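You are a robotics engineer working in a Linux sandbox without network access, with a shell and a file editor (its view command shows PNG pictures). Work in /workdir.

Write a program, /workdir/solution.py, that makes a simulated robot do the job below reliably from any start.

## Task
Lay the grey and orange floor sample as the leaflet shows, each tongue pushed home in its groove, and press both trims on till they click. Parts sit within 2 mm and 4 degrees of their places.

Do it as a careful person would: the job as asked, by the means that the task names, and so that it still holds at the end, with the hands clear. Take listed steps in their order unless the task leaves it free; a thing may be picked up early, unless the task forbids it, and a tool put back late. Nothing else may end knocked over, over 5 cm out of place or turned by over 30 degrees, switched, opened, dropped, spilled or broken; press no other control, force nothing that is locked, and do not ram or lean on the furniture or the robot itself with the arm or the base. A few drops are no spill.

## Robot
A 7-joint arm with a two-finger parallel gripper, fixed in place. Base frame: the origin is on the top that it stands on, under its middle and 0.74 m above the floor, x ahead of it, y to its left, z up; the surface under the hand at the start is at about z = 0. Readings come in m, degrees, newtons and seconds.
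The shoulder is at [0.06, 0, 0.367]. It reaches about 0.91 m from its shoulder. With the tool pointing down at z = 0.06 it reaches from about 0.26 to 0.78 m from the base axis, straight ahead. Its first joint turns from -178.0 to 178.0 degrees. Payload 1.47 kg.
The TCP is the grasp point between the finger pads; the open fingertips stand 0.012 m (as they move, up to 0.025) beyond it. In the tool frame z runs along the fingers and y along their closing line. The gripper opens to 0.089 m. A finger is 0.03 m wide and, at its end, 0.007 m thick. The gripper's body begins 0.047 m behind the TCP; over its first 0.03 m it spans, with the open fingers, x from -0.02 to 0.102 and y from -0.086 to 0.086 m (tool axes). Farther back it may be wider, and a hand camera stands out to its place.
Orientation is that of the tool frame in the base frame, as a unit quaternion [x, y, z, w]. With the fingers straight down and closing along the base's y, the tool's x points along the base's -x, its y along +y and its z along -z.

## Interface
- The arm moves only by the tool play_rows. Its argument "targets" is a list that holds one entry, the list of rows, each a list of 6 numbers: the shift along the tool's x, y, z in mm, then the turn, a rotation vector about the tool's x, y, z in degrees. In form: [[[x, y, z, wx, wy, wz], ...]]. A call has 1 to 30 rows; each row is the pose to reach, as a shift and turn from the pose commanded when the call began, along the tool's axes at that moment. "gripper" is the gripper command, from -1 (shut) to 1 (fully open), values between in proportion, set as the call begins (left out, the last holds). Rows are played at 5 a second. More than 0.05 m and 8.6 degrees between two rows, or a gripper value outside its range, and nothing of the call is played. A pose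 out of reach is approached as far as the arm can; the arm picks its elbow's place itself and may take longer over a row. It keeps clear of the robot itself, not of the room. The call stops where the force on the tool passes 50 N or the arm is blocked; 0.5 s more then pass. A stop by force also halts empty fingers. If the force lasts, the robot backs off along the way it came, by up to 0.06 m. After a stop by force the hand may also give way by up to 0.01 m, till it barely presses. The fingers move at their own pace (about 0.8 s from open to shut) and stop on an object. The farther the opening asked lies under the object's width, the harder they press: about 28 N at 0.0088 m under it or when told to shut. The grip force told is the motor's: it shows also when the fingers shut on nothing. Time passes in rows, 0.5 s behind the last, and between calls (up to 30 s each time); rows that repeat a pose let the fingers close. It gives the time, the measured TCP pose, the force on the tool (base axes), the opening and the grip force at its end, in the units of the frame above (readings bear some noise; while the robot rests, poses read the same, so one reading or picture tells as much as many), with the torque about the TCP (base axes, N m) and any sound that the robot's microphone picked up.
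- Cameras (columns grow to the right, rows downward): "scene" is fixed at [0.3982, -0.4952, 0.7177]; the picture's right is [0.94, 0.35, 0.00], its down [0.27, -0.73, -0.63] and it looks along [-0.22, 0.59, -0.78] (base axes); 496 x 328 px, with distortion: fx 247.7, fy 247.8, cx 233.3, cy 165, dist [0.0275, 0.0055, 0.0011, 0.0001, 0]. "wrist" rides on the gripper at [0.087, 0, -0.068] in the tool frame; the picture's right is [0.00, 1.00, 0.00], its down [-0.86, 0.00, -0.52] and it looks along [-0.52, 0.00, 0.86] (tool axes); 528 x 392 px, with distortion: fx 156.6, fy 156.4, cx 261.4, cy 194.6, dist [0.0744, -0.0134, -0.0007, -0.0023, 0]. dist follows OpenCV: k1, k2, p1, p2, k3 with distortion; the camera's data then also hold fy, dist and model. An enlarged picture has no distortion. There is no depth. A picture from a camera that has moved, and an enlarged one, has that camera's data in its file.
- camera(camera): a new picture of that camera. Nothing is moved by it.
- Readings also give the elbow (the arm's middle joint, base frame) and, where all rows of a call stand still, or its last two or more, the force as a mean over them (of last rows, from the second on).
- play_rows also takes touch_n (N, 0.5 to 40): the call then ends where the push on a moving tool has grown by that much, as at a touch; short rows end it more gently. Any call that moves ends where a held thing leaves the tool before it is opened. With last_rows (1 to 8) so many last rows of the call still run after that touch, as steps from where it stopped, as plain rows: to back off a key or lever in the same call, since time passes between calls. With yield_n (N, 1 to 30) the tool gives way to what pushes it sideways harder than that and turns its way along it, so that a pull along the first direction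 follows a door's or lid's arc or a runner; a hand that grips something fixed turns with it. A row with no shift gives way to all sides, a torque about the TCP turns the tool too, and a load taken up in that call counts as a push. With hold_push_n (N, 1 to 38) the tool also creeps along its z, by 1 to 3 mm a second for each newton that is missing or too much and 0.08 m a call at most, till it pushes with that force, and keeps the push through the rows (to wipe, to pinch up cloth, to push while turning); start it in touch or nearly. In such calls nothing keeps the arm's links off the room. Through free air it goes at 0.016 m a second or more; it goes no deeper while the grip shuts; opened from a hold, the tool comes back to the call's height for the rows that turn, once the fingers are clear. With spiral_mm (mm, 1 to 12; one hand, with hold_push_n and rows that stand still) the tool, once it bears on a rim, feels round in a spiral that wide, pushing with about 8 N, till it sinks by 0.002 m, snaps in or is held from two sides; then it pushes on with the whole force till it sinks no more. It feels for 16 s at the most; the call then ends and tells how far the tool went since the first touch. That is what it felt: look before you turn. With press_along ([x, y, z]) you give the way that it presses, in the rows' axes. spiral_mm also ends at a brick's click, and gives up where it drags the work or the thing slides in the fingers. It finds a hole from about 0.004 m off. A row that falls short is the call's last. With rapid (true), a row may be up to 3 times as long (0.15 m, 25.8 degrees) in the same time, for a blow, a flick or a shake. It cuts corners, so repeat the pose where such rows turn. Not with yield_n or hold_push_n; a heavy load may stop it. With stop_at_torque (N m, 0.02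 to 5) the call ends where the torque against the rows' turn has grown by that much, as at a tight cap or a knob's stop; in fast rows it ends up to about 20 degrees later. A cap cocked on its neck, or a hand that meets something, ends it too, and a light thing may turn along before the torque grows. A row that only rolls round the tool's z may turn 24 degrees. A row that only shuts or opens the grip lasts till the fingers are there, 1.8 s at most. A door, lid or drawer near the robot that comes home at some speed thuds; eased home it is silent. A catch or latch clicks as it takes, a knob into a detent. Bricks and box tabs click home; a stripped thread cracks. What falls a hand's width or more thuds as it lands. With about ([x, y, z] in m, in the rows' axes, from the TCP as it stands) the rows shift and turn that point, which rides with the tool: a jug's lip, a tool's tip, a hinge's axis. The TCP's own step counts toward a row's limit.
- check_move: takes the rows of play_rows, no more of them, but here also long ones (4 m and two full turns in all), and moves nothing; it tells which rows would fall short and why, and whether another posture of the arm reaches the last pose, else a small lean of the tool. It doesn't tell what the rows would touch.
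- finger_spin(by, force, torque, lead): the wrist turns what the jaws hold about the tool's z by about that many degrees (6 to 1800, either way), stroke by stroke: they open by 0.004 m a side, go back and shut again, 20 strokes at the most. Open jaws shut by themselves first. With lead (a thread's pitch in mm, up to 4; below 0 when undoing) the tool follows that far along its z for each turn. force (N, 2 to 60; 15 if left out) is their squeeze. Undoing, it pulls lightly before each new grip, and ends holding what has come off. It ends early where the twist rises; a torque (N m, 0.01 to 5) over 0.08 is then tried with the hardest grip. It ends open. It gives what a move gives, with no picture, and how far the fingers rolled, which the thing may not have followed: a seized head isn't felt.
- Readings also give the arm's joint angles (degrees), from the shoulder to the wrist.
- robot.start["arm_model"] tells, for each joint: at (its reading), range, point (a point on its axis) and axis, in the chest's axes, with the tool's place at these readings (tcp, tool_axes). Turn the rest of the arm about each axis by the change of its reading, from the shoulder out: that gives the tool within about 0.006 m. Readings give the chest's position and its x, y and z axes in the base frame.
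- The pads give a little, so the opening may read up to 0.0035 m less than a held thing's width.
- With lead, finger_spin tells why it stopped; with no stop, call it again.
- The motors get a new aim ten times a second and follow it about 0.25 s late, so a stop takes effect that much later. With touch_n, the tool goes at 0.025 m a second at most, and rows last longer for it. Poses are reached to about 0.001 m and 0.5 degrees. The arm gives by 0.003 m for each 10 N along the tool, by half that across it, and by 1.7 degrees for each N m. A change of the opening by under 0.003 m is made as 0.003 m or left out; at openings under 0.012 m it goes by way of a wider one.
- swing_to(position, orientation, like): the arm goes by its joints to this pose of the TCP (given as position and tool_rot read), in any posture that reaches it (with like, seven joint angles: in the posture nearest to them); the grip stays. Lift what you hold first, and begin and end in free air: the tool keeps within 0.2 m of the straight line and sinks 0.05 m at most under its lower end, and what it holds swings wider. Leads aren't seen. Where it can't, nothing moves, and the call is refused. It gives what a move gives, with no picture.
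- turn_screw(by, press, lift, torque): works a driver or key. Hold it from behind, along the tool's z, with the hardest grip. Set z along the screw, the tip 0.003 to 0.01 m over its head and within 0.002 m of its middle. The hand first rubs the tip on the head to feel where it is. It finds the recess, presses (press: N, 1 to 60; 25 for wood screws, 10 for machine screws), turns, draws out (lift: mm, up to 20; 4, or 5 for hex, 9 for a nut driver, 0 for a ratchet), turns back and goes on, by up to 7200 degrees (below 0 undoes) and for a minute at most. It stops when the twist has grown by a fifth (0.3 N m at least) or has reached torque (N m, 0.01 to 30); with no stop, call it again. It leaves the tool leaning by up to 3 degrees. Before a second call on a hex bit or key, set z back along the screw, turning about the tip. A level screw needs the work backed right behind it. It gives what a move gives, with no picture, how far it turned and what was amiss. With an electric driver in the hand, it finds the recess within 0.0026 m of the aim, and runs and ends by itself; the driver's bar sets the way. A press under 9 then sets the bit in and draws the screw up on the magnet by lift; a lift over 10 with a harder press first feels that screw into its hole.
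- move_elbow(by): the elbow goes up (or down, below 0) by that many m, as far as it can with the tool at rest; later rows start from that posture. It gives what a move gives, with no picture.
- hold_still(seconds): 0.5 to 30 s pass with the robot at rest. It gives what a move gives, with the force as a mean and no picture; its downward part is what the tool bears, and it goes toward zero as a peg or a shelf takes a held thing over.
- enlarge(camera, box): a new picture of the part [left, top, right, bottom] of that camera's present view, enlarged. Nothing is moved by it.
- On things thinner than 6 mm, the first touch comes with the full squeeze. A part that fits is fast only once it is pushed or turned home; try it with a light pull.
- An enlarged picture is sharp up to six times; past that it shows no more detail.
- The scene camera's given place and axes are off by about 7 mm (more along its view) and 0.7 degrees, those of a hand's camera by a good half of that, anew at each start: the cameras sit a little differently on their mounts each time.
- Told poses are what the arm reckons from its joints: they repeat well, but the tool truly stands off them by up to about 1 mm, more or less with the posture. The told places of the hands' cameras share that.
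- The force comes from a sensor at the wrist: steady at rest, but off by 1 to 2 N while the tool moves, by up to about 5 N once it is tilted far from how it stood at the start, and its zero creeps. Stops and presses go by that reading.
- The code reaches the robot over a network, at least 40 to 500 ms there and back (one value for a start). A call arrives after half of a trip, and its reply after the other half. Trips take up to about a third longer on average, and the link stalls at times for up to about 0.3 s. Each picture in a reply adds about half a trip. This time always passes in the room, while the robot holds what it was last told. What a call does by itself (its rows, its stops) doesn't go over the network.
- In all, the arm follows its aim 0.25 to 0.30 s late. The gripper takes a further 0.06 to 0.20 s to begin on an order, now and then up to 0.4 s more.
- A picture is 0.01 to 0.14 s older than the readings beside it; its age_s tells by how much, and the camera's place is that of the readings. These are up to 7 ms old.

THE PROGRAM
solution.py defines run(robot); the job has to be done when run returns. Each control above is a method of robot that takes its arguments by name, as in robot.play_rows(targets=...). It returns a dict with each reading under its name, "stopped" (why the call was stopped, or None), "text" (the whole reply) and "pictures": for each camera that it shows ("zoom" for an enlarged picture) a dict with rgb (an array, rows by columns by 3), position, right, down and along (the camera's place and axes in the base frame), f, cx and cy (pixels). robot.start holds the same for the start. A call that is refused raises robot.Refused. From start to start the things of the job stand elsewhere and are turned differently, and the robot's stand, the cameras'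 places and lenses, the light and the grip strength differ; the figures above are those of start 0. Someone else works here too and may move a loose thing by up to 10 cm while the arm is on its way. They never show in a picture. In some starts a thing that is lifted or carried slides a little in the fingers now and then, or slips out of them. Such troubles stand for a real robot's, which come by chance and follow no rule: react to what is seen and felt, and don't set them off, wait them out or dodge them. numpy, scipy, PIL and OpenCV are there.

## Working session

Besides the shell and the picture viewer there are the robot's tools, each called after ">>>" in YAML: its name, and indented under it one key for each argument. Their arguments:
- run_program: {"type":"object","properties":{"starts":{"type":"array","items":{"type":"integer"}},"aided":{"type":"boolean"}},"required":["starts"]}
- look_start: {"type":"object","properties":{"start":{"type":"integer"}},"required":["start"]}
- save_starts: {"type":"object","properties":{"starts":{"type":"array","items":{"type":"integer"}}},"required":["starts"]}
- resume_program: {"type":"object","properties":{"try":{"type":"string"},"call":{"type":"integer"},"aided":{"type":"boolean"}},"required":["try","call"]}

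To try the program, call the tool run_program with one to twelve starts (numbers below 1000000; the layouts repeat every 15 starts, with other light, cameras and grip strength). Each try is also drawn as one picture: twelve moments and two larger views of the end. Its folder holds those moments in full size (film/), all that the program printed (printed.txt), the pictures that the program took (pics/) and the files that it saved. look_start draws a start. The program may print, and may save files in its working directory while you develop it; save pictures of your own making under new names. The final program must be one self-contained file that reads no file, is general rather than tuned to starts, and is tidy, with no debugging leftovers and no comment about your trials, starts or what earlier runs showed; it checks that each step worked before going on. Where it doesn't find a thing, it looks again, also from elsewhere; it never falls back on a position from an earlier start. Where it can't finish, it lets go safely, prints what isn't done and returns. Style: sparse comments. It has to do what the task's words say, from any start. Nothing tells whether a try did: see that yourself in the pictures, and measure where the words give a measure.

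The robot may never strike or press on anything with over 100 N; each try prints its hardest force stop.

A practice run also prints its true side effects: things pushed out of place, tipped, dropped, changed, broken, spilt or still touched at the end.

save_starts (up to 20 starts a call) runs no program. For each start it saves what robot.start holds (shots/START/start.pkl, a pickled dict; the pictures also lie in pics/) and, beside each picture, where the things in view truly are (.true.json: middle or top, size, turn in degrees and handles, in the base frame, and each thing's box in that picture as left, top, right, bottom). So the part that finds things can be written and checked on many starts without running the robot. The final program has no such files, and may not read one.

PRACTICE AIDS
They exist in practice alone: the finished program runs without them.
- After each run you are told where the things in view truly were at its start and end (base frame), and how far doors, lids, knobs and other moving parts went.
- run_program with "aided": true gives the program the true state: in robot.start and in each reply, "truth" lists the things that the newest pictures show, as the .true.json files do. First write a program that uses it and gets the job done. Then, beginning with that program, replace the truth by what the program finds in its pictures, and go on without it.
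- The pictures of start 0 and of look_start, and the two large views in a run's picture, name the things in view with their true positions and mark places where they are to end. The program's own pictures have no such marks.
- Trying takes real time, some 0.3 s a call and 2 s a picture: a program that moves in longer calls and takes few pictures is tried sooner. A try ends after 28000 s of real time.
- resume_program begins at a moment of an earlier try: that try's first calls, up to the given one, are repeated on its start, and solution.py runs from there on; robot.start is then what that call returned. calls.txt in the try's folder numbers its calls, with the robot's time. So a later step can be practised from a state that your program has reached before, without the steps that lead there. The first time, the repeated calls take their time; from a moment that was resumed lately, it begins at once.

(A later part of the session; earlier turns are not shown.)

View /workdir/runs/043_start221/film.png

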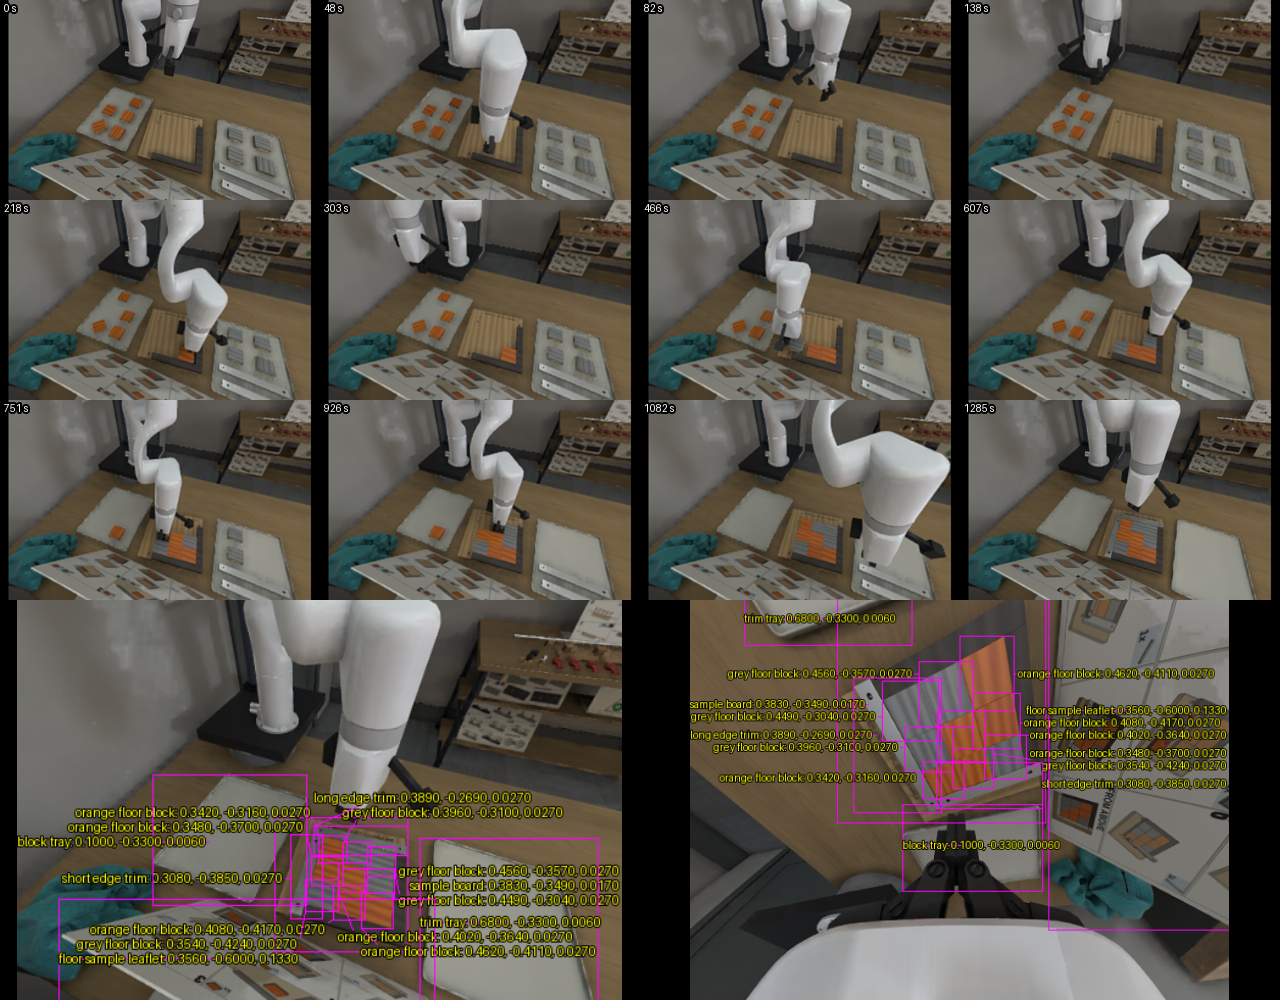

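```bash
cd /workdir && cat src/p1_arm.py
```

```text
# ---------------------------------------------------------------- arm

def box_distance(points, low, high):
    d = np.maximum(np.subtract(low, points), points - np.asarray(high))
    return norm(np.maximum(d, 0), axis=-1) + np.minimum(d.max(axis=-1), 0)


def post_distance(points, x, y, radius, top):
    return np.maximum(np.hypot(points[:, 0] - x, points[:, 1] - y) - radius, points[:, 2] - top)


def hand_balls(opening):
    """Spheres (x, y, z, radius) that cover the hand and wrist; the first six are the fingers."""
    half = opening / 2
    balls = [(x, s * (half + 0.004), 0.012, 0.01) for x in (-0.007, 0.007) for s in (-1, 1)]
    for y, z, radius in ((half + 0.01, -0.014, 0.017), (0.55 * half + 0.04, -0.05, 0.024),
                         (0.022, -0.08, 0.034), (0.02, -0.125, 0.038)):
        balls += [(0, -y, z, radius), (0, y, z, radius)]
    return balls + [(0.087, 0, -0.072, 0.024), (0.055, 0, -0.1, 0.015), (-0.045, 0, -0.095, 0.028),
                    (0, 0, -0.17, 0.048), (0, 0, -0.22, 0.052), (0, 0, -0.27, 0.06)]


def elbow_ahead(ahead, up):
    """How far the elbow stands ahead of the shoulder when the forearm's end is there."""
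    span = np.hypot(ahead, up)
    bend = np.arccos(np.clip((UPPER_ARM ** 2 + span ** 2 - FOREARM ** 2) / (2 * UPPER_ARM * span), -1, 1))
    return UPPER_ARM * np.cos(np.arctan2(up, ahead) + bend)


def thinned(poses, count):
    return [poses[i] for i in np.unique(np.linspace(0, len(poses) - 1, count).round().astype(int))]


def cheapest(options, count):
    return sorted((o for o in options if np.isfinite(o[0])), key=lambda o: o[0])[:count]


class Arm:
    """Moves the tool along paths that keep clear of the stand and the leaflet."""

    def __init__(self, robot):
        self.robot = robot
        self.leaflet = None
        self.load = None
        self.clicked = False
        self.read(robot.start)

    def read(self, reply):
        self.reply = reply
        self.pose = frame(*reply["position"])
        self.pose[:3, :3] = Rotation.from_quat(reply["tool_rot"]).as_matrix()
        self.opening, self.joints = reply["opening"], reply["joint angles"]
        self.clicked |= any(word in str(reply.get("heard")) for word in ("snap", "click"))
        return reply

    def rows(self, poses):
        return [[(untwist(inv(self.pose) @ T) * [1000, 1000, 1000, 1, 1, 1]).tolist() for T in poses]]

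    def play(self, poses, opening=None, **options):
        """Plays the poses; returns why it stopped, or None."""
        if opening is not None:
            options["gripper"] = float(np.clip(opening / 0.0889 * 2 - 1, -1, 1))
        for i in range(0, len(poses), 20):
            stopped = self.read(self.robot.play_rows(targets=self.rows(poses[i:i + 20]), **options))["stopped"]
            if stopped:
                return stopped
        return None

    def grip(self, opening):
        self.play([self.pose], opening)

    @staticmethod
    def line(start, goal, step):
        d = untwist(inv(start) @ goal)
        n = int(max(1, np.ceil(norm(d[:3]) / step), np.ceil(norm(d[3:]) / 7.5)))
        return [start @ twist(d * (i + 1) / n) for i in range(n)]

    def settle(self, goal, stopped):
        if not stopped and 0.0006 < gap(self.pose, goal)[0] < 0.015:
            stopped = self.play(self.line(self.pose, goal, 0.01))
        distance, angle = gap(self.pose, goal)
        if stopped or distance > 0.003 or angle > 2:
            raise Trouble(stopped or "the arm fell short of its goal")

    def slide(self, goal, step, **options):
        self.settle(goal, self.play(self.line(self.pose, goal, step), **options))

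    def rise(self, height, step=0.015):
        self.slide(frame(z=height) @ self.pose, step)

    def feel(self, goal, force=4.0, step=0.002, creep=0.004):
        """Goes straight toward goal, slowest at the end; tells whether it touched something."""
        d = untwist(inv(self.pose) @ goal)
        near = self.pose @ twist(d * max(0, 1 - creep / max(norm(d[:3]), 1e-6)))
        return bool(self.play(self.line(self.pose, near, step) + self.line(near, goal, 0.001), touch_n=force))

    def press(self, goal, *args, **options):
        """Feels toward goal, again after each touch, till it gets no farther; returns what is left."""
        for _ in range(4):
            left = gap(self.pose, goal)[0]
            if not self.feel(goal, *args, **options) or gap(self.pose, goal)[0] > left - 0.0008:
                break
        return gap(self.pose, goal)[0]

    def distance(self, points):
        """From each point to the stand, the arm's base or the leaflet."""
        distance = np.min([box_distance(points, (-0.14, -0.135, 0.07), (0.14, 0.21, 0.1)),
                           post_distance(points, 0, 0, 0.12, 0.1), post_distance(points, 0.06, 0, 0.065, 0.45),
                           post_distance(points, -0.11, 0.17, 0.05, 2)], axis=0)
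        if self.leaflet is not None:
            local = apply(inv(self.leaflet), points)
            distance = np.minimum(distance, np.maximum(box_distance(local, (-0.21, 0, -1), (0.21, 0.2, 0.27)),
                                                       local @ [0, -0.866, 0.5]))
        return distance

    def spare(self, T, opening, load):
        """Room to spare at a tool pose: outer reach, inner reach, roll, obstacles, table, behind the elbow."""
        c = polar(T)
        inward = -unit(c[0]) + T[:3, 2] * (unit(c[0]) @ T[:3, 2])
        joint = T[:3, 3] - WRIST * T[:3, 2] + 0.076 * inward / norm(inward)
        balls = np.array(hand_balls(opening))
        points, radii = apply(T, balls[:, :3]), balls[:, 3]
        table = (points[6:, 2] - radii[6:]).min() - FLOOR_Z
        points, radii = np.vstack([points, joint]), np.r_[radii, 0.06]
        if load is not None:
            kind, held = load
            rim = outline(kind)[::2] - [0, 0, THICK / 2]
            rim = np.concatenate([np.linspace(rim[i], rim[i + 2], 9) for i in (0, 1)])
            points, radii = np.vstack([points, apply(T @ held, rim)]), np.r_[radii, [THICK / 2] * len(rim)]
        return np.array([0.645 - norm(joint - SHOULDER), c[1] - 0.195, (172 - abs(c[3])) / 1000,
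                         (self.distance(points) - radii).min(), 3 * table,
                         0.115 + elbow_ahead((joint - SHOULDER) @ unit(c[0]), joint[2] - SHOULDER[2])])

    def strain(self, T, opening, load=None):
        """0 for an easy pose, growing as the room to spare shrinks, and infinite without any."""
        spare = self.spare(T, opening, load)
        if spare.min() < 0:
            return np.inf
        cost = (np.maximum(0, 1 - spare / [0.03, 0.04, 0.04, 0.04, 0.03, 0.05]) ** 2).sum()
        radius, roll = polar(T)[[1, 3]]
        cost += max(0, abs(roll) - 70) / 100 * (0.3 + max(0, 0.42 - radius) / 0.15)
        if self.leaflet is not None:
            camera = apply(inv(self.leaflet) @ T, (0.087, 0, -0.072))
            cost += 0.5 * (camera[1] > -0.025 and camera[2] < 0.14)
        return cost

    def here(self):
        c = polar(self.pose)
        roll = -self.joints[6] - wrap(self.joints[4], 180)
        c[3] = roll + wrap(c[3] - roll)
        return c

    def turn_cost(self, T):
        return abs(polar(T)[3] - self.here()[3]) / 900

    def routes(self, a, b, floor, opening, load):
        """Clear paths between two polar poses that cross over at TCP height floor or higher."""
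        need = np.minimum(0.012, np.minimum(*(self.spare(unpolar(c), opening, load) for c in (a, b))) - 0.002)
        need[2] = -1
        for height, radius in product((floor, floor + 0.07, max(floor, HIGH)), (None, 0.32, 0.42, 0.25, 0.52)):
            way = np.array([a, a, a, b, b, b])
            way[1:5, 2] = np.maximum(way[1:5, 2], height)
            if radius:
                way[2:4, 1] = radius
            poses = []
            for c, d in zip(way, np.diff(way, axis=0)):
                tilt = norm(d[4:])
                length = norm([np.radians(d[0]) * (c[1] + max(0, d[1])), d[1], d[2]])
                turn = abs(d[0] + d[3]) + tilt
                length += WRIST * np.radians(tilt + turn * np.radians(norm(c[4:]) + tilt))
                n = int(np.ceil(max(length / 0.03, turn / 7.5) - 1e-6))
                poses += [unpolar(c + d * (i + 1) / n) for i in range(n)]
            if all((self.spare(T, opening, load) >= need).all() for T in poses):
                yield poses or [unpolar(b)]

    def can_follow(self, poses):
        try:
            return not self.robot.check_move(targets=self.rows(poses)).get("would fall short")
        except self.robot.Refused:
            return False

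    def travel(self, goal, floor, opening=None, then=(), checked=True):
        """Goes to goal if the arm can follow a clear path there and on through the poses then."""
        width = self.opening if opening is None else max(opening, self.opening)
        for _, poses in zip(range(3), self.routes(self.here(), polar(goal), floor, width, self.load)):
            if not checked or self.can_follow(thinned(poses, 30 - len(then)) + list(then)):
                self.follow(poses, opening, len(poses) if checked and self.load else 4)
                return True
        return False

    def follow(self, poses, opening, stride):
        """Plays a path; where it comes down among the things, it goes slowly and stops at a touch."""
        brisk = max((i for i, T in enumerate([self.pose] + poses) if T[2, 3] > LOW - 0.001), default=len(poses))
        for i in range(0, brisk, stride):
            if not self.load and self.pose[2, 3] > LOW - 0.001 and self.elbow_aside() > 0.06:
                self.read(self.robot.move_elbow(by=0.3))
            part = poses[i:brisk][:stride]
            self.settle(part[-1], self.play(part, opening))
        if poses[brisk:]:
            self.settle(poses[-1], self.play(poses[brisk:], opening, touch_n=GUARD))

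    def travel_to_best(self, options, floor, opening=None):
        """Options are (cost, goal, later poses, ...); goes to the cheapest that works and returns it."""
        options = cheapest(options, 10)
        for stage in ("as it is", "unwound", "step by step"):
            if stage == "unwound" and options and not self.load:
                self.unwind()
            for option in options:
                worth_trying = stage != "as it is" or option[0] < options[0][0] + 0.9
                if worth_trying and self.travel(option[1], floor, opening, option[2], stage != "step by step"):
                    return option
        raise Trouble("no way to reach the spot")

    def elbow_aside(self):
        return abs((self.reply["elbow"] - SHOULDER) @ unit(polar(self.pose)[0] + 90))

    def twisted(self):
        return abs(self.joints[2]) > 90 or abs(self.joints[4]) > 100

    def swing(self, T, like):
        turn = Rotation.from_matrix(T[:3, :3]).as_quat().tolist()
        self.read(self.robot.swing_to(position=T[:3, 3].tolist(), orientation=turn, like=[float(a) for a in like]))

    def tuck_elbow(self):
        """With the tool at rest, brings an elbow that has drifted sideways back in line, away from walls."""
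        for _ in range(4):
            if self.twisted() or self.elbow_aside() < 0.04:
                return
            c, joints = self.here(), np.array(self.joints)
            change = ([c[0], 0, 0, 0, 0, 0, -c[3]] - joints) * [1, 0, 1, 0, 1, 0, 1]
            try:
                self.swing(self.pose, joints + change * min(1, 30 / abs(change).max()))
            except self.robot.Refused:
                return

    def unwind(self):
        """Puts the arm into its plain posture, high over the work where the upper arm stands upright."""
        c = self.here()
        c[1:3] = 0.43, HIGH + 0.05
        if self.leaflet is not None:
            work = bearing(apply(self.leaflet, (0, -0.2, 0)) - SHOULDER)
            c[0] = np.clip(c[0], work - 50, work + 50)
        try:
            self.travel(unpolar(c), 0.1, checked=False)
        except Trouble:
            if self.reply["stopped"]:
                raise
        if self.pose[2, 3] < HIGH - 0.04:
            raise Trouble("the arm cannot rise")
        self.swing(unpolar(np.r_[c[0], 0.475, c[2], 0, 0, 0, 0]), (c[0], 0, 0, 108, 0, 72, 0))
```

```bash
cd /workdir && sed -n 95,140p runs/043_start221/calls.txt | cut -c1-200; cat runs/043_start221/printed.txt | head -30
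```

```text
95 120.6 s play_rows
96 122.3 s play_rows
97 123.4 s play_rows
98 124.6 s play_rows
99 125.0 s enlarge
100 130.8 s check_move
101 131.1 s check_move
102 131.5 s check_move
103 131.8 s check_move
104 132.1 s check_move
105 132.4 s check_move
106 132.8 s check_move
107 133.2 s check_move
108 133.5 s check_move
109 133.8 s check_move
110 135.5 s play_rows
111 137.2 s play_rows
112 138.3 s play_rows
113 140.2 s play_rows
114 141.3 s play_rows
115 142.9 s play_rows
116 144.7 s play_rows
117 145.9 s move_elbow
118 148.1 s play_rows
119 149.2 s play_rows
120 150.4 s move_elbow
121 152.3 s play_rows
122 153.4 s play_rows
123 154.5 s move_elbow
124 156.4 s play_rows
125 157.2 s check_move
126 158.4 s move_elbow
127 160.2 s play_rows
128 161.4 s move_elbow
129 163.1 s play_rows
130 165.1 s move_elbow
131 166.9 s play_rows
132 168.1 s play_rows
133 169.4 s play_rows
134 170.4 s play_rows
135 170.8 s enlarge
136 171.5 s enlarge
137 172.1 s check_move
138 173.8 s play_rows
139 175.4 s play_rows
140 177.1 s play_rows
laying the orange block: the part is no longer where it was
laying the orange block: stopped in row 4: the arm was blocked (forearm on something outside); the commanded pose is now the measured one
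laying the orange block: stopped in row 6: the held thing left the tool; the commanded pose is now the measured one
The floor sample is laid and both trims have clicked on.
```

```bash
cd /workdir && ls runs/043_start221/ runs/043_start221/film runs/043_start221/pics | head -80; cat src/p3_job.py
```

```text
runs/043_start221/:
calls.txt
film
film.png
pics
printed.txt
solution.py

runs/043_start221/film:
00_0s.png
01_48s.png
02_82s.png
03_138s.png
04_218s.png
05_303s.png
06_466s.png
07_607s.png
08_751s.png
09_926s.png
10_1082s.png
11_1285s.png

runs/043_start221/pics:
000_scene.json
000_scene.png
000_wrist.json
000_wrist.png
002_zoom.json
002_zoom.png
003_zoom.json
003_zoom.png
011_zoom.json
011_zoom.png
012_zoom.json
012_zoom.png
020_zoom.json
020_zoom.png
030_zoom.json
030_zoom.png
035_zoom.json
035_zoom.png
042_zoom.json
042_zoom.png
054_zoom.json
054_zoom.png
060_zoom.json
060_zoom.png
072_zoom.json
072_zoom.png
079_zoom.json
079_zoom.png
088_zoom.json
088_zoom.png
096_zoom.json
096_zoom.png
097_zoom.json
097_zoom.png
107_zoom.json
107_zoom.png
119_zoom.json
119_zoom.png
161_zoom.json
161_zoom.png
162_zoom.json
162_zoom.png
174_zoom.json
174_zoom.png
184_zoom.json
184_zoom.png
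185_zoom.json
185_zoom.png
221_zoom.json
221_zoom.png
222_zoom.json
222_zoom.png
229_zoom.json
229_zoom.png
230_zoom.json
230_zoom.png
234_zoom.json
# ---------------------------------------------------------------- the job

def steps():
    """Each part with its pose on the board, in the leaflet's order."""
    blocks = [(PATTERN[row][col], frame(-0.069 + SIDE * col, 0.069 - SIDE * row, FLOOR_Z))
              for row in range(3) for col in range(3)]
    return blocks + [("short", frame(0.0785, 0.027, FLOOR_Z, 90)), ("long", frame(-0.015, -0.0785, FLOOR_Z))]


def between_pins(place):
    return place[0, 3] > 0.03 and place[1, 3] < -0.03


def outward(kind, distance):
    """A shift on the board that takes a trim away from the floor's edge and leaves a block where it is."""
    return frame(distance * (kind == "short"), -distance * (kind == "long"))


def landings(kind, place, turn):
    """Where on the board a part may be set down that is gripped with this turn."""
    if on_edge(kind):
        return [frame(-0.015, 0.015, FLOOR_Z + TRIM, yaw) @ twist([0, 0, 0, 40, 0, 0]) for yaw in range(0, 360, 90)]
    if kind not in TONES:
        return [outward(kind, 0.0006) @ place @ frame(yaw=yaw) for yaw in (0, 180)]
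    if between_pins(place):
        return [] if turn % 180 else [place @ frame(0.0053, -0.022, 0, -4)]
    return [place @ (frame(0.022, -0.009) if turn % 180 else frame(0.009, -0.022))]


def square(point, half):
    return point + corners((-half, half), (-half, half), [0])


def overlap(a, b):
    """Whether two sightings (merit, kind, pose) are of the same thing."""
    return norm((a[2] - b[2])[:2, 3]) < 0.02


def level_at(T, z):
    return abs(T[2, 3] - z) < 0.0005 and T[2, 2] > 0.9999


def lowest(kind, T):
    return apply(T, outline(kind))[:, 2].min()


class Job:
    def __init__(self, robot):
        self.robot, self.arm = robot, Arm(robot)
        self.eye = inv(self.arm.pose) @ camera_pose(robot.start["pictures"]["wrist"])
        self.mount = np.eye(4)
        self.board = self.wood = self.source = self.last_held = None
        self.failures, self.dice = 0, np.random.default_rng(0)
        self.laid, self.stock, self.leads, self.vacant, self.blocked = [], [], [], [], []

    # ------------------------------------------------------------ looking

    def look(self, points=None, camera="wrist"):
        """A picture enlarged to these points, with the hand masked out."""
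        arm, lens = self.arm, self.robot.start["pictures"][camera]
        low, high = np.zeros(2), np.array(lens["rgb"].shape[1::-1])
        if points is not None:
            local = apply(inv(arm.pose @ self.eye @ self.mount), points)
            ray = local[:, :2] / np.maximum(local[:, 2:], 0.3 * norm(local, axis=1, keepdims=True))
            r2 = np.minimum((ray ** 2).sum(axis=1, keepdims=True), 3)
            bulge = 1 + lens["dist"][0] * r2 + lens["dist"][1] * r2 ** 2
            pixels = lens["f"] * ray * bulge + [lens["cx"], lens["cy"]]
            low, high = np.clip(pixels.min(axis=0), 0, high - 30), np.clip(pixels.max(axis=0), 30, high)
        reply = self.robot.enlarge(camera=camera, box=[int(v) for v in (*low, *np.ceil(high))])
        view = View(reply["pictures"]["zoom"], self.mount if camera == "wrist" else np.eye(4))
        if camera == "wrist":
            for box in hand_boxes(arm.opening):
                view.hide(apply(arm.pose, box))
        return view

    def look_at(self, kind, T, margin):
        rim = outline(kind)
        return self.look(apply(T, rim + margin * np.sign(rim) * [1, 1, 0]))

    def look_at_board(self):
        view = self.look(square(apply(self.board, (0, 0, BOARD_Z)), 0.16))
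        if self.arm.load:
            kind, held = self.arm.load
            view.hide(apply(self.arm.pose @ held, outline(kind) * [1.12, 1.12, 1]))
        return view

    def cost(self, T, opening, load=None):
        """The arm's strain, a price on straying into unseen room, and some chance after a failure."""
        stray = norm((T[:3, 3] - WRIST * T[:3, 2] - self.board[:3, 3])[:2])
        chance = 0.2 * self.failures * self.dice.random()
        return self.arm.strain(T, opening, load) + 10 * max(0, stray - 0.42) + chance

    def hover(self, point, height, aim=8, side=0.0, roll=None):
        """Brings the wrist camera over point, which then lies aim degrees behind the plumb line."""
        arm, options = self.arm, []
        wanted, weight = (arm.here()[3], 1 / 900) if roll is None else (roll, 1 / 80)
        for heading, lean, ease in product(range(0, 360, 15), (0, 15, 30), (0, 1, 2)):
            ahead = height * np.tan(np.radians(aim and aim - lean)) - 0.03 * ease
            eye = point + ahead * unit(heading) + side * (1 - ease / 2) * unit(heading + 90)
            T = hand((0, 0, 0), heading, lean)
            T[:3, 3] = eye + [0, 0, height + 0.02 * ease] - (T @ self.eye @ self.mount)[:3, 3]
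            price = weight * abs(polar(T)[3] - wanted) + lean / 40 + 0.8 * ease
            options.append((self.cost(T, arm.opening, arm.load) + price, T, ()))
        arm.travel_to_best(options, LOW)
        if arm.twisted() and not arm.load:
            arm.unwind()
            arm.travel_to_best(options, LOW)
        arm.tuck_elbow()

    def rise_high(self):
        if self.arm.pose[2, 3] < HIGH:
            self.arm.slide(frame(z=HIGH - self.arm.pose[2, 3]) @ self.arm.pose, 0.03)

    def glimpse_board(self):
        """Yields likely poses of the board, seen from one place after another."""
        arm = self.arm
        self.rise_high()
        spots = [np.r_[share * arm.here()[0], 0.34, HIGH + 0.03, roll, 0, 10, 0]
                 for share, roll in ((1, 0), (0.5, 60), (0.5, -60), (0, 0))]
        for spot in [None, *spots]:
            if spot is None or arm.travel(unpolar(spot), HIGH):
                seen = [find_board(self.look(camera=camera), (0.4, 0), 0.62) for camera in ("scene", "wrist")]
                for value, T in sorted(seen, key=lambda s: -s[0]):
                    if value > 0.38 and 0.15 < norm((T[:3, 3] - SHOULDER)[:2]) < 0.8:
                        yield T

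    def survey(self):
        """Finds the board and the leaflet from high above."""
        arm = self.arm
        for board in self.glimpse_board():
            views, leaflet_merit = [], 0
            azimuth, radius = polar(hand(board[:3, 3], 0))[:2]
            first = 90 if arm.here()[3] > 0 else -90
            for roll, lean in ((first, 0), (0, 0), (-first, 0), (-first / 2, 25), (first / 2, 25)):
                spot = np.r_[azimuth, np.clip(radius - 0.03, 0.33, 0.6), HIGH + lean / 1000, roll, 0, lean, 0]
                if not arm.travel(unpolar(spot), HIGH):
                    continue
                views.append(self.look())
                if self.board is None:
                    view = self.look(square(board[:3, 3], 0.2))
                    value, T = find_board(view, board[:3, 3], 0.12)
                    if value > 0.4:
                        self.board, self.wood = frame(z=-T[2, 3]) @ T, board_colours(view, T)[0]
                if len(views) >= 3 and self.board is not None:
                    _, self.board = calibrate(views, self.board)
                    leaflet_merit, arm.leaflet = find_leaflet(views, self.board)
                    if leaflet_merit > 0.36:
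                        return
            if leaflet_merit > 0.28:
                return
            self.board = arm.leaflet = None
        raise Trouble("the board or the leaflet is not to be seen")

    def calibrate(self):
        """Learns how the wrist camera truly sits, from pictures of the board from six places."""
        first = 100 if self.arm.here()[3] > 0 else -100
        for _ in range(2):
            views, self.mount = [], np.eye(4)
            for i, roll in enumerate((first, first, 0, 0, -first, -first)):
                side = 0.1 if i % 4 in (0, 3) else -0.1
                self.hover(apply(self.board, (0, 0, BOARD_Z)), (0.17, 0.23)[i % 2], side=side, roll=roll)
                views.append(self.look_at_board())
            self.mount, self.board = calibrate(views, self.board)
            if min(most_show(view, board_edges(6), self.board) for view in views) > 0.36:
                return
            self.overview()
            first = -first
        raise Trouble("the pictures of the board disagree")

    def track_board(self, view):
        """Follows small shifts of the board; tells whether it still is where it was thought to be."""
        edges = board_edges(6, self.laid)
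        T = fit([view], edges, self.board, flat(0.0015, 0.5, 0.0004))
        if most_show(view, edges, T) < 0.3:
            return False
        half_way = self.arm.load and gap(self.board, T)[0] < 0.002
        self.board = self.board @ twist(untwist(inv(self.board) @ T) / 2) if half_way else T
        return True

    def overview(self):
        """Looks at the board from above and finds it anew if it has been moved."""
        for roll in (None, 0, 80, -80):
            if roll is not None:
                self.hover(apply(self.board, (0, 0, BOARD_Z)), 0.4, 12, roll=roll)
                value, T = find_board(self.look(square(self.board[:3, 3], 0.3)), self.board[:3, 3], 0.16, self.laid)
                if value > 0.3:
                    self.board = frame(z=-T[2, 3]) @ T
            self.hover(apply(self.board, (0, 0, BOARD_Z)), 0.27, 14)
            if self.track_board(self.look_at_board()):
                return
        raise Trouble("the board is not to be seen")

    def on_board(self, T):
        return abs(apply(inv(self.board), T[:3, 3])[:2]).max() < 0.14

    def is_free(self, T):
        """Whether a part's middle can be at T, outside the board, the fence and what is laid."""
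        x, y, z = apply(inv(self.board) @ T, (0, 0, -THICK / 2))
        built = x < -0.096 and y > -0.066 or y > 0.096 and x < 0.066
        built |= any((abs(apply(inv(P), (x, y, z))[:2]) < np.array(SIZES[k]) / 2 + 0.002).all() for k, P in self.laid)
        return max(abs(x), abs(y)) > 0.12 or z > (FLOOR_Z if built else BOARD_Z)

    def spot_parts(self, view, kind, spot, half, rests):
        """Sightings of loose parts; those that line up with a laid part count for less."""
        eye, found = view.pose[:3, 3], []
        for value, T in find_parts(view, kind, spot, half, rests, self.wood, self.is_free):
            behind = apply(inv(self.board), T[:3, 3] + (eye - T[:3, 3]) * (FLOOR_Z - T[2, 3]) / (eye[2] - T[2, 3]))
            lined_up = any(k == kind and norm(place[:3, 3] - behind) < 0.009 for k, place in self.laid)
            if self.arm.distance(np.linspace(T[:3, 3], eye, 40)).min() > 0:
                found.append((value / 2 if lined_up else value, kind, T))
        return found

    def scan(self, spot, kind, roll=None):
        """Notes the loose parts round a spot; the kind sought is looked for on top of things, too."""
        self.hover(np.r_[spot[:2], TRAY_Z + THICK], 0.38, roll=roll)
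        view = self.look(square(np.r_[spot[:2], TRAY_Z], 0.22))
        found, fresh = [], []
        for k in {kind, *(k for k, _ in steps()[len(self.laid):])}:
            found += self.spot_parts(view, k, spot, 0.24, RESTS if k == kind else [TRAY_Z])
        for entry in sorted(found, key=lambda f: -f[0]):
            if not any(overlap(entry, other) for other in fresh):
                fresh.append(entry)
        self.stock = fresh + [old for old in self.stock if not any(overlap(old, new) for new in fresh)]

    def examine(self, kind, guess):
        """The pose of a part near guess, from close above, or None. What lies oddly is seen from three sides."""
        block, edges = kind in TONES, part_edges(kind)
        height, roll = (0.19 if block else 0.26), (None, 40, -40, 100, -100)[self.failures % 5]
        self.hover(guess[:3, 3], height, 0 if block else 8, roll=roll)
        views = [self.look_at(kind, guess, 0.035)]
        found = self.spot_parts(views[0], kind, guess[:3, 3], 0.03, RESTS)
        if not found:
            return None
        T = lie(views, kind, max(found, key=lambda f: f[0])[2])
        unclear = merit(views, edges, T) < 0.45 or (block and abs(tongue_sign(views[0], T, self.wood)) < 0.3)
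        if unclear or not level_at(T, TRAY_Z + THICK):
            for side in (0.07, -0.07):
                self.hover(T[:3, 3], height, side=side)
                views.append(self.look_at(kind, T, 0.02))
                T = lie(views, kind, T)
        if merit(views, edges, T) < (0.35 if block else 0.45) or not self.is_free(T):
            return None
        sign = np.mean([tongue_sign(view, T, self.wood) for view in views]) if block else 1
        if block and self.last_held is not None and gap(T, self.last_held)[0] < 0.08 and self.on_board(T):
            sign += 0.6 * T[:3, 0] @ self.last_held[:3, 0]
        return T @ frame(yaw=180 * (sign < 0)) if abs(sign) > 0.05 else None

    def find(self, kind):
        """The pose of a loose part of this kind; what lies on the board comes first."""
        def rank(entry):
            value, _, T = entry
            if self.on_board(T):
                return value > 0.45, True, value
            awkward = sum(gap(T, B)[0] < 0.02 for B in self.blocked)
            return value > 0.45, False, abs(norm((T[:3, 3] - SHOULDER)[:2]) - 0.45) - awkward

        side, middle = (1 if kind == "orange" else -1), self.board[:3, 3]
        spots = [*apply(self.arm.leaflet, [(0.29 * s, -0.175, 0) for s in (side, -side)]), middle]
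        spots += [middle + 0.3 * unit(bearing(self.arm.leaflet[:, 1]) + a) for a in (140, -140, 60, -60, 180)]
        misses = []
        for _ in range(30):
            known = [e for e in self.stock if e[1] == kind and sum(overlap(e, miss) for miss in misses) < 2]
            if self.leads:
                self.scan(self.leads.pop(), kind)
            elif known:
                best = max(known, key=rank)
                self.stock = [entry for entry in self.stock if entry is not best]
                T = self.examine(kind, best[2])
                if T is not None:
                    return T
                if best[0] > 0.45 and not any(overlap(best, miss) for miss in misses):
< truncated lines 352-387 >
...cal)
        if not arm.feel(frame(z=-0.004) @ start, creep=0.008):
            raise Trouble("the part is no longer where it was")
        arm.play(arm.line(arm.pose, frame(*stroke) @ arm.pose, 0.005), hold_push_n=6)
        arm.rise(0.03)

    def plans(self, kind, T, place, view):
        """Ways to grip the part at T and to set it down, with their costs."""
        block = kind in TONES
        width, depth = (SIDE + TONGUE, 0.012) if block else (SIZES[kind][1], 0.006)
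        opening, plans = width + 0.011, []
        near = [V for V in self.vacant if 0.3 < norm((V[:3, 3] - SHOULDER)[:2]) < 0.62][:2]
        for turn, lean, shift in product(range(0, 360, 90 if block else 180), (0, 10, -10, 18, -18, 25, -25, 32, 40),
                                         (0,) if block else (0, -0.025, 0.025)):
            middle = np.array([-TONGUE / 2, TONGUE / 2, 0] if block else [shift, 0, 0])
            grip = stance(middle, turn, lean, width, depth)
            load = (kind, inv(grip))
            price = self.cost(T @ grip, opening) + self.cost(frame(z=0.035) @ T @ grip, opening)
            if not np.isfinite(price):
                continue
            price += abs(lean) / 25 + 40 * abs(shift) + self.arm.turn_cost(T @ grip)
            price += 3 * clutter(view, T @ frame(*middle, turn), opening)
            price += 3 * max(self.crowding(kind, T, turn + side) for side in (90, 270))
            goals = [(self.board @ L, L, 0) for L in landings(kind, place, turn)]
            if block:
                goals += [(V @ frame(yaw=yaw), None, 8) for V in near for yaw in range(0, 360, 90)]
            for goal, landing, extra in goals:
                turning = abs(polar(goal @ grip)[3] - polar(T @ grip)[3]) / 900
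                plans.append((price + extra + turning + self.cost(goal @ grip, width, load), grip, goal, landing))
        return cheapest(plans, 12), opening

    def carry_pose(self, kind, T, held):
        """Tool pose that holds the part over T at carrying height."""
        return frame(z=max(CARRY_Z - lowest(kind, T), 0.02)) @ T @ inv(held)

    def pick(self, kind, T, place):
        """Takes the part at T; returns where to set it down: on the board, or else (None) at a handier spot."""
        arm = self.arm
        plans, opening = self.plans(kind, T, place, self.look_at(kind, T, 0.025))
        options = []
        for price, grip, goal, landing in plans:
            start, end = (self.carry_pose(kind, P, inv(grip)) for P in (T, goal))
            carry = next(arm.routes(polar(start), polar(end), end[2, 3], opening - 0.011, (kind, inv(grip))), None)
            if carry:
                then = [T @ grip, start] + thinned(carry, 12) + [goal @ grip]
                options.append((price, frame(z=0.035) @ T @ grip, then, grip, goal, landing))
        self.leads.append(T[:3, 3])
        grip, goal, landing = arm.travel_to_best(options, LOW, opening)[3:]
        view, edges = self.look_at(kind, T, 0.015), part_edges(kind)
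        now = fit([view], edges, T, flat(0.0015, 1, 0.0005))
        if seen_merit(view, edges, now) < 0.3 or gap(now, T)[0] > 0.005:
            raise Trouble("the part is no longer where it was")
        T = now
        self.blocked.append(frame(*(T - T @ grip)[:3, 3]) @ T @ grip)
        arm.slide(frame(z=0.016) @ T @ grip, 0.005, touch_n=GUARD)
        if arm.feel(T @ grip):
            if arm.pose[2, 3] - (T @ grip)[2, 3] > (0.005 if kind in TONES else 0.002):
                raise Trouble("a finger came down on something")
            arm.rise(0.003)
        held = inv(grip) @ inv(T) @ frame(z=(T @ grip)[2, 3] - arm.pose[2, 3]) @ T
        arm.grip(0)
        if not self.holds(kind):
            raise Trouble("the fingers did not shut on the part alone")
        self.blocked.pop()
        arm.load, self.source = (kind, held), T
        arm.slide(self.carry_pose(kind, arm.pose @ held, held), 0.008)
        self.leads.pop()
        if kind in TONES and abs(T[2, 3] - TRAY_Z - THICK) < 0.002 and T[2, 2] > 0.999:
            self.vacant = [V for V in self.vacant if gap(V, T)[0] > 0.06] + [T]
        return goal, landing

    def holds(self, kind):
        return -0.004 < self.arm.opening - SIZES[kind][1] < (0.0048 if kind in TONES else 0.0015)

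    def check_load(self):
        """Measures how the part sits in the fingers now."""
        arm = self.arm
        kind, held = arm.load
        if not self.holds(kind):
            raise Trouble("the part has left the fingers")
        T = arm.pose @ held
        square_on = frame(yaw=round((bearing(arm.pose[:, 1]) + 90 - bearing(T[:, 0])) / 90) * 90)
        T = fit_held(self.look_at(kind, T, 0.012), kind, T @ square_on)
        if T is not None:
            arm.load = (kind, inv(arm.pose) @ T @ inv(square_on))

    def bring(self, goal):
        arm = self.arm
        above = self.carry_pose(arm.load[0], goal, arm.load[1])
        arm.travel_to_best([(0, above, ())], above[2, 3])

    def lower(self, goal, rest):
        """Lowers the load toward goal until it touches or its underside is at height rest; returns that height."""
        arm = self.arm
        kind, held = arm.load
        bottom = lowest(kind, goal)
        arm.slide(frame(z=FLOOR_Z + 0.004 - bottom) @ goal @ inv(held), 0.006)
        arm.feel(frame(z=rest - bottom) @ goal @ inv(held), creep=0.007)
        if not self.holds(kind):
            raise Trouble("the part has left the fingers")
        return lowest(kind, arm.pose @ held)

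    def release(self):
        arm = self.arm
        self.last_held = arm.pose @ arm.load[1]
        arm.grip(arm.opening + 0.0075)
        arm.load = None
        arm.rise(0.024, 0.008)
        return self.last_held

    def set_down(self, kind, landing):
        """Carries the part to its landing on the board and lets go; returns its pose on the board."""
        arm = self.arm
        rest, enough = (BOARD_Z - 0.003, BOARD_Z + 0.003) if kind in TONES else (PIN_Z - 0.0035, PIN_Z - 0.002)
        beside = outward(kind, -0.018) @ landing
        if arm.strain(self.carry_pose(kind, self.board @ beside, arm.load[1]), arm.opening, arm.load) == np.inf:
            beside = landing
        for nudge in (0, 0.001, -0.001, 0.002, -0.002):
            self.bring(self.board @ beside)
            self.check_load()
            if not self.track_board(self.look_at_board()):
                self.overview()
                self.bring(self.board @ beside)
                self.check_load()
            if self.lower(self.board @ frame(nudge) @ landing, rest) < enough:
                return inv(self.board) @ self.release()
            arm.rise(0.012, 0.006)
        raise Trouble("the part does not go down on the board")

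    def touch_pose(self, point, heading, depth, stroke):
        """Brings the shut fingers over a point of the board; returns their pose down at it."""
        arm, options = self.arm, []
        for turn, lean in product((0, 180), (0, 10, -10, 20, -20)):
            T = self.board @ stance(point, heading + turn, lean, 0, depth)
            end = frame(*(self.board[:3, :3] @ stroke)) @ T
            above = frame(z=depth + 0.007) @ T
            options.append((self.cost(T, 0) + self.cost(end, 0) + abs(lean) / 15 + arm.turn_cost(T), above, (T, end)))
        return arm.travel_to_best(options, FLOOR_Z + 0.007 + fingertip(0), 0)[2]

    def push_home(self, place, T):
        """Pushes the block at T on the board into the corner, side by side; tells whether it all went."""
        arm = self.arm
        offset = np.r_[(T - place)[:2, 3], 0]
        first = int(-offset[1] > offset[0])
        slack = 0.004 + SIDE / 2 * abs(T[1, 0])
        for axis in (first, 1 - first, first):
            outward = unit(-90 * axis)
            away = max(offset @ outward, 0) + slack
            offset[axis] = 0
            point = place[:3, 3] + offset + (SIDE / 2 + FINGER + away) * outward
            if between_pins(place) and axis == 0:
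                point[1] += 0.013
            start, end = self.touch_pose(point, 90 - 90 * axis, 0.0045, -(away + 0.0025) * outward)
            if arm.press(start, creep=0.001) > 0.002:
                arm.rise(0.012, 0.006)
                return False
            short = arm.press(end, 3.5, 0.003, 0.005)
            back = frame(*(self.board[:3, :3] @ outward * 0.004)) @ arm.pose
            arm.play([back, back, frame(z=0.006) @ back, frame(z=0.0125) @ back])
            if short > 0.0045:
                return False
            slack = 0.005
        return True

    def press_home(self, kind, place):
        """Presses a trim down in the middle and by each pin; tells whether it has clicked."""
        arm = self.arm
        for along in (0, HOLES[kind] - 0.02, 0.02 - HOLES[kind]):
            start, _ = self.touch_pose(apply(place, (along, 0, 0)), bearing(place[:, 0]), 0, np.zeros(3))
            arm.feel(frame(z=-0.003) @ start, creep=0.007)
            force = 38 if along and not arm.clicked else 30
            arm.play(arm.line(arm.pose, frame(z=-0.016) @ arm.pose, 0.001), touch_n=force)
            arm.play(arm.line(arm.pose, frame(z=0.024) @ arm.pose, 0.006))
        return arm.clicked

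    def inspect(self, kind, place):
        """From the overview: the pose on the board of the part at or beside its place, or None."""
        view, edges = self.look_at(kind, self.board @ place, 0.03), laid_edges(kind)
        guesses = [frame(x, -y) for x in (0, 0.009, 0.018) for y in (0, 0.009, 0.018)] if kind in TONES else [frame()]
        fits = [fit([view], edges, self.board @ guess @ place, flat(0.0025, 1.5)) for guess in guesses]
        values = [seen_merit(view, edges, T) * likeness(view, kind, T, self.wood) for T in fits]
        return inv(self.board) @ fits[np.argmax(values)] if max(values) > 0.3 else None

    def tip_back(self, kind, place):
        """Takes a trim that has rolled onto its narrow side and lets it sink flat on the laid floor."""
        arm, lost = self.arm, self.last_held
        self.leads.append(lost[:3, 3])
        T = self.find(kind)
        # Its top faces the way it has rolled.
        rolled = (T - (self.board if self.on_board(T) else lost))[:3, 3]
        stroke = self.way_out(kind, T)
        if stroke is not None:
            self.drag(T, stroke)
            T = self.find(kind)
        goal, _ = self.pick(kind, T @ frame(yaw=180 * (rolled @ T[:3, 1] < 0)), place)
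        self.bring(goal)
        self.lower(goal, FLOOR_Z - 0.003)
        arm.grip(arm.opening + 0.006)
        arm.load = None
        self.leads.append(goal[:3, 3])
        arm.slide(arm.pose @ frame(z=-0.025), 0.002)

    def fetch(self, kind, place):
        """Gets a part onto the board beside its place; returns its pose there."""
        for _ in range(4):
            try:
                T = self.find(kind)
            except NotSeen:
                if kind in TONES or self.last_held is None:
                    raise
                self.tip_back(f"{kind} on edge", place)
                continue
            local, stroke = inv(self.board) @ T, self.way_out(kind, T)
            if pushable(kind, place, local):
                return local
            if stroke is not None:
                self.drag(T, stroke)
                continue
            goal, landing = self.pick(kind, T, place)
            if landing is not None:
                return self.set_down(kind, landing)
            self.bring(goal)
            self.check_load()
            self.lower(goal, lowest(kind, goal) - 0.003)
            self.stock.append((1, kind, self.release()))
        raise Trouble("no grip suits the place")

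    def lay(self, kind, place):
        block, T = kind in TONES, self.fetch(kind, place)
        self.leads.append(apply(self.board, T[:3, 3]))
        for tolerance in (0.0012, 0.0016, 0.002, 0.002):
            pushed = block and self.push_home(place, T)
            self.overview()
            T = self.inspect(kind, place)
            if T is None or not pushable(kind, place, T):
                break
            if pushed and seated(place, T, tolerance) if block else self.press_home(kind, place):
                self.leads.pop()
                return
        raise Trouble("the part is not home")

    def confirm(self):
        """Checks in a last picture that every part lies in its place."""
        self.overview()
        for kind, place in self.laid:
            view, T = self.look_at(kind, self.board @ place, 0.012), self.board @ place
            outlined = kind in TONES or merit([view], part_edges(kind), T, 0.0015) > 0.3
            if not outlined or likeness(view, kind, T, self.wood) < 0.3:
                raise Trouble(f"a {NAMES[kind]} is not seen in its place")

    def recover(self):
        """Puts back what the hand still holds, or notes where it was lost, and lifts the hand."""
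        arm = self.arm
        if arm.load and self.holds(arm.load[0]):
            kind = arm.load[0]
            try:
                self.bring(self.source)
            except Trouble as trouble:
                print(f"setting the part down where it is: {trouble}")
            arm.feel(frame(z=-lowest(kind, arm.pose @ arm.load[1]) - 0.003) @ arm.pose)
            self.leads.append(self.release()[:3, 3])
        elif arm.load:
            self.last_held, arm.load = arm.pose @ arm.load[1], None
            self.leads.append(self.last_held[:3, 3])
        elif arm.opening > 0.005 and arm.pose[2, 3] < 0.06:
            arm.grip(arm.opening + 0.006)
        if arm.pose[2, 3] < 0.08:
            arm.play(arm.line(arm.pose, frame(z=0.08 - arm.pose[2, 3]) @ arm.pose, 0.01))
        arm.tuck_elbow()

    def attempt(self, what, action, tries):
        for self.failures in range(tries):
            try:
                return action()
            except (Trouble, ValueError, self.robot.Refused) as trouble:
                print(f"{what}: {trouble}")
            try:
                self.recover()
                if self.failures % 3 == 2:
                    self.arm.unwind()
            except (Trouble, self.robot.Refused) as trouble:
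                print(f"while recovering: {trouble}")
        raise GiveUp(f"{what} failed {tries} times")

    def work(self):
        self.attempt("finding the board", self.survey, 2)
        self.attempt("measuring the board", self.calibrate, 3)
        for kind, place in steps():
            self.attempt(f"laying the {NAMES[kind]}", lambda: self.lay(kind, place), 9)
            self.laid.append((kind, place))
            self.arm.clicked, self.last_held = False, None
        self.attempt("the last check", self.confirm, 3)


def run(robot):
    job = Job(robot)
    try:
        job.work()
        print("The floor sample is laid and both trims have clicked on.")
    except GiveUp as reason:
        left = ", ".join(NAMES[kind] for kind, _ in steps()[len(job.laid):])
        print(f"Stopped: {reason}. Not done: {left or 'the last check'}.")
```

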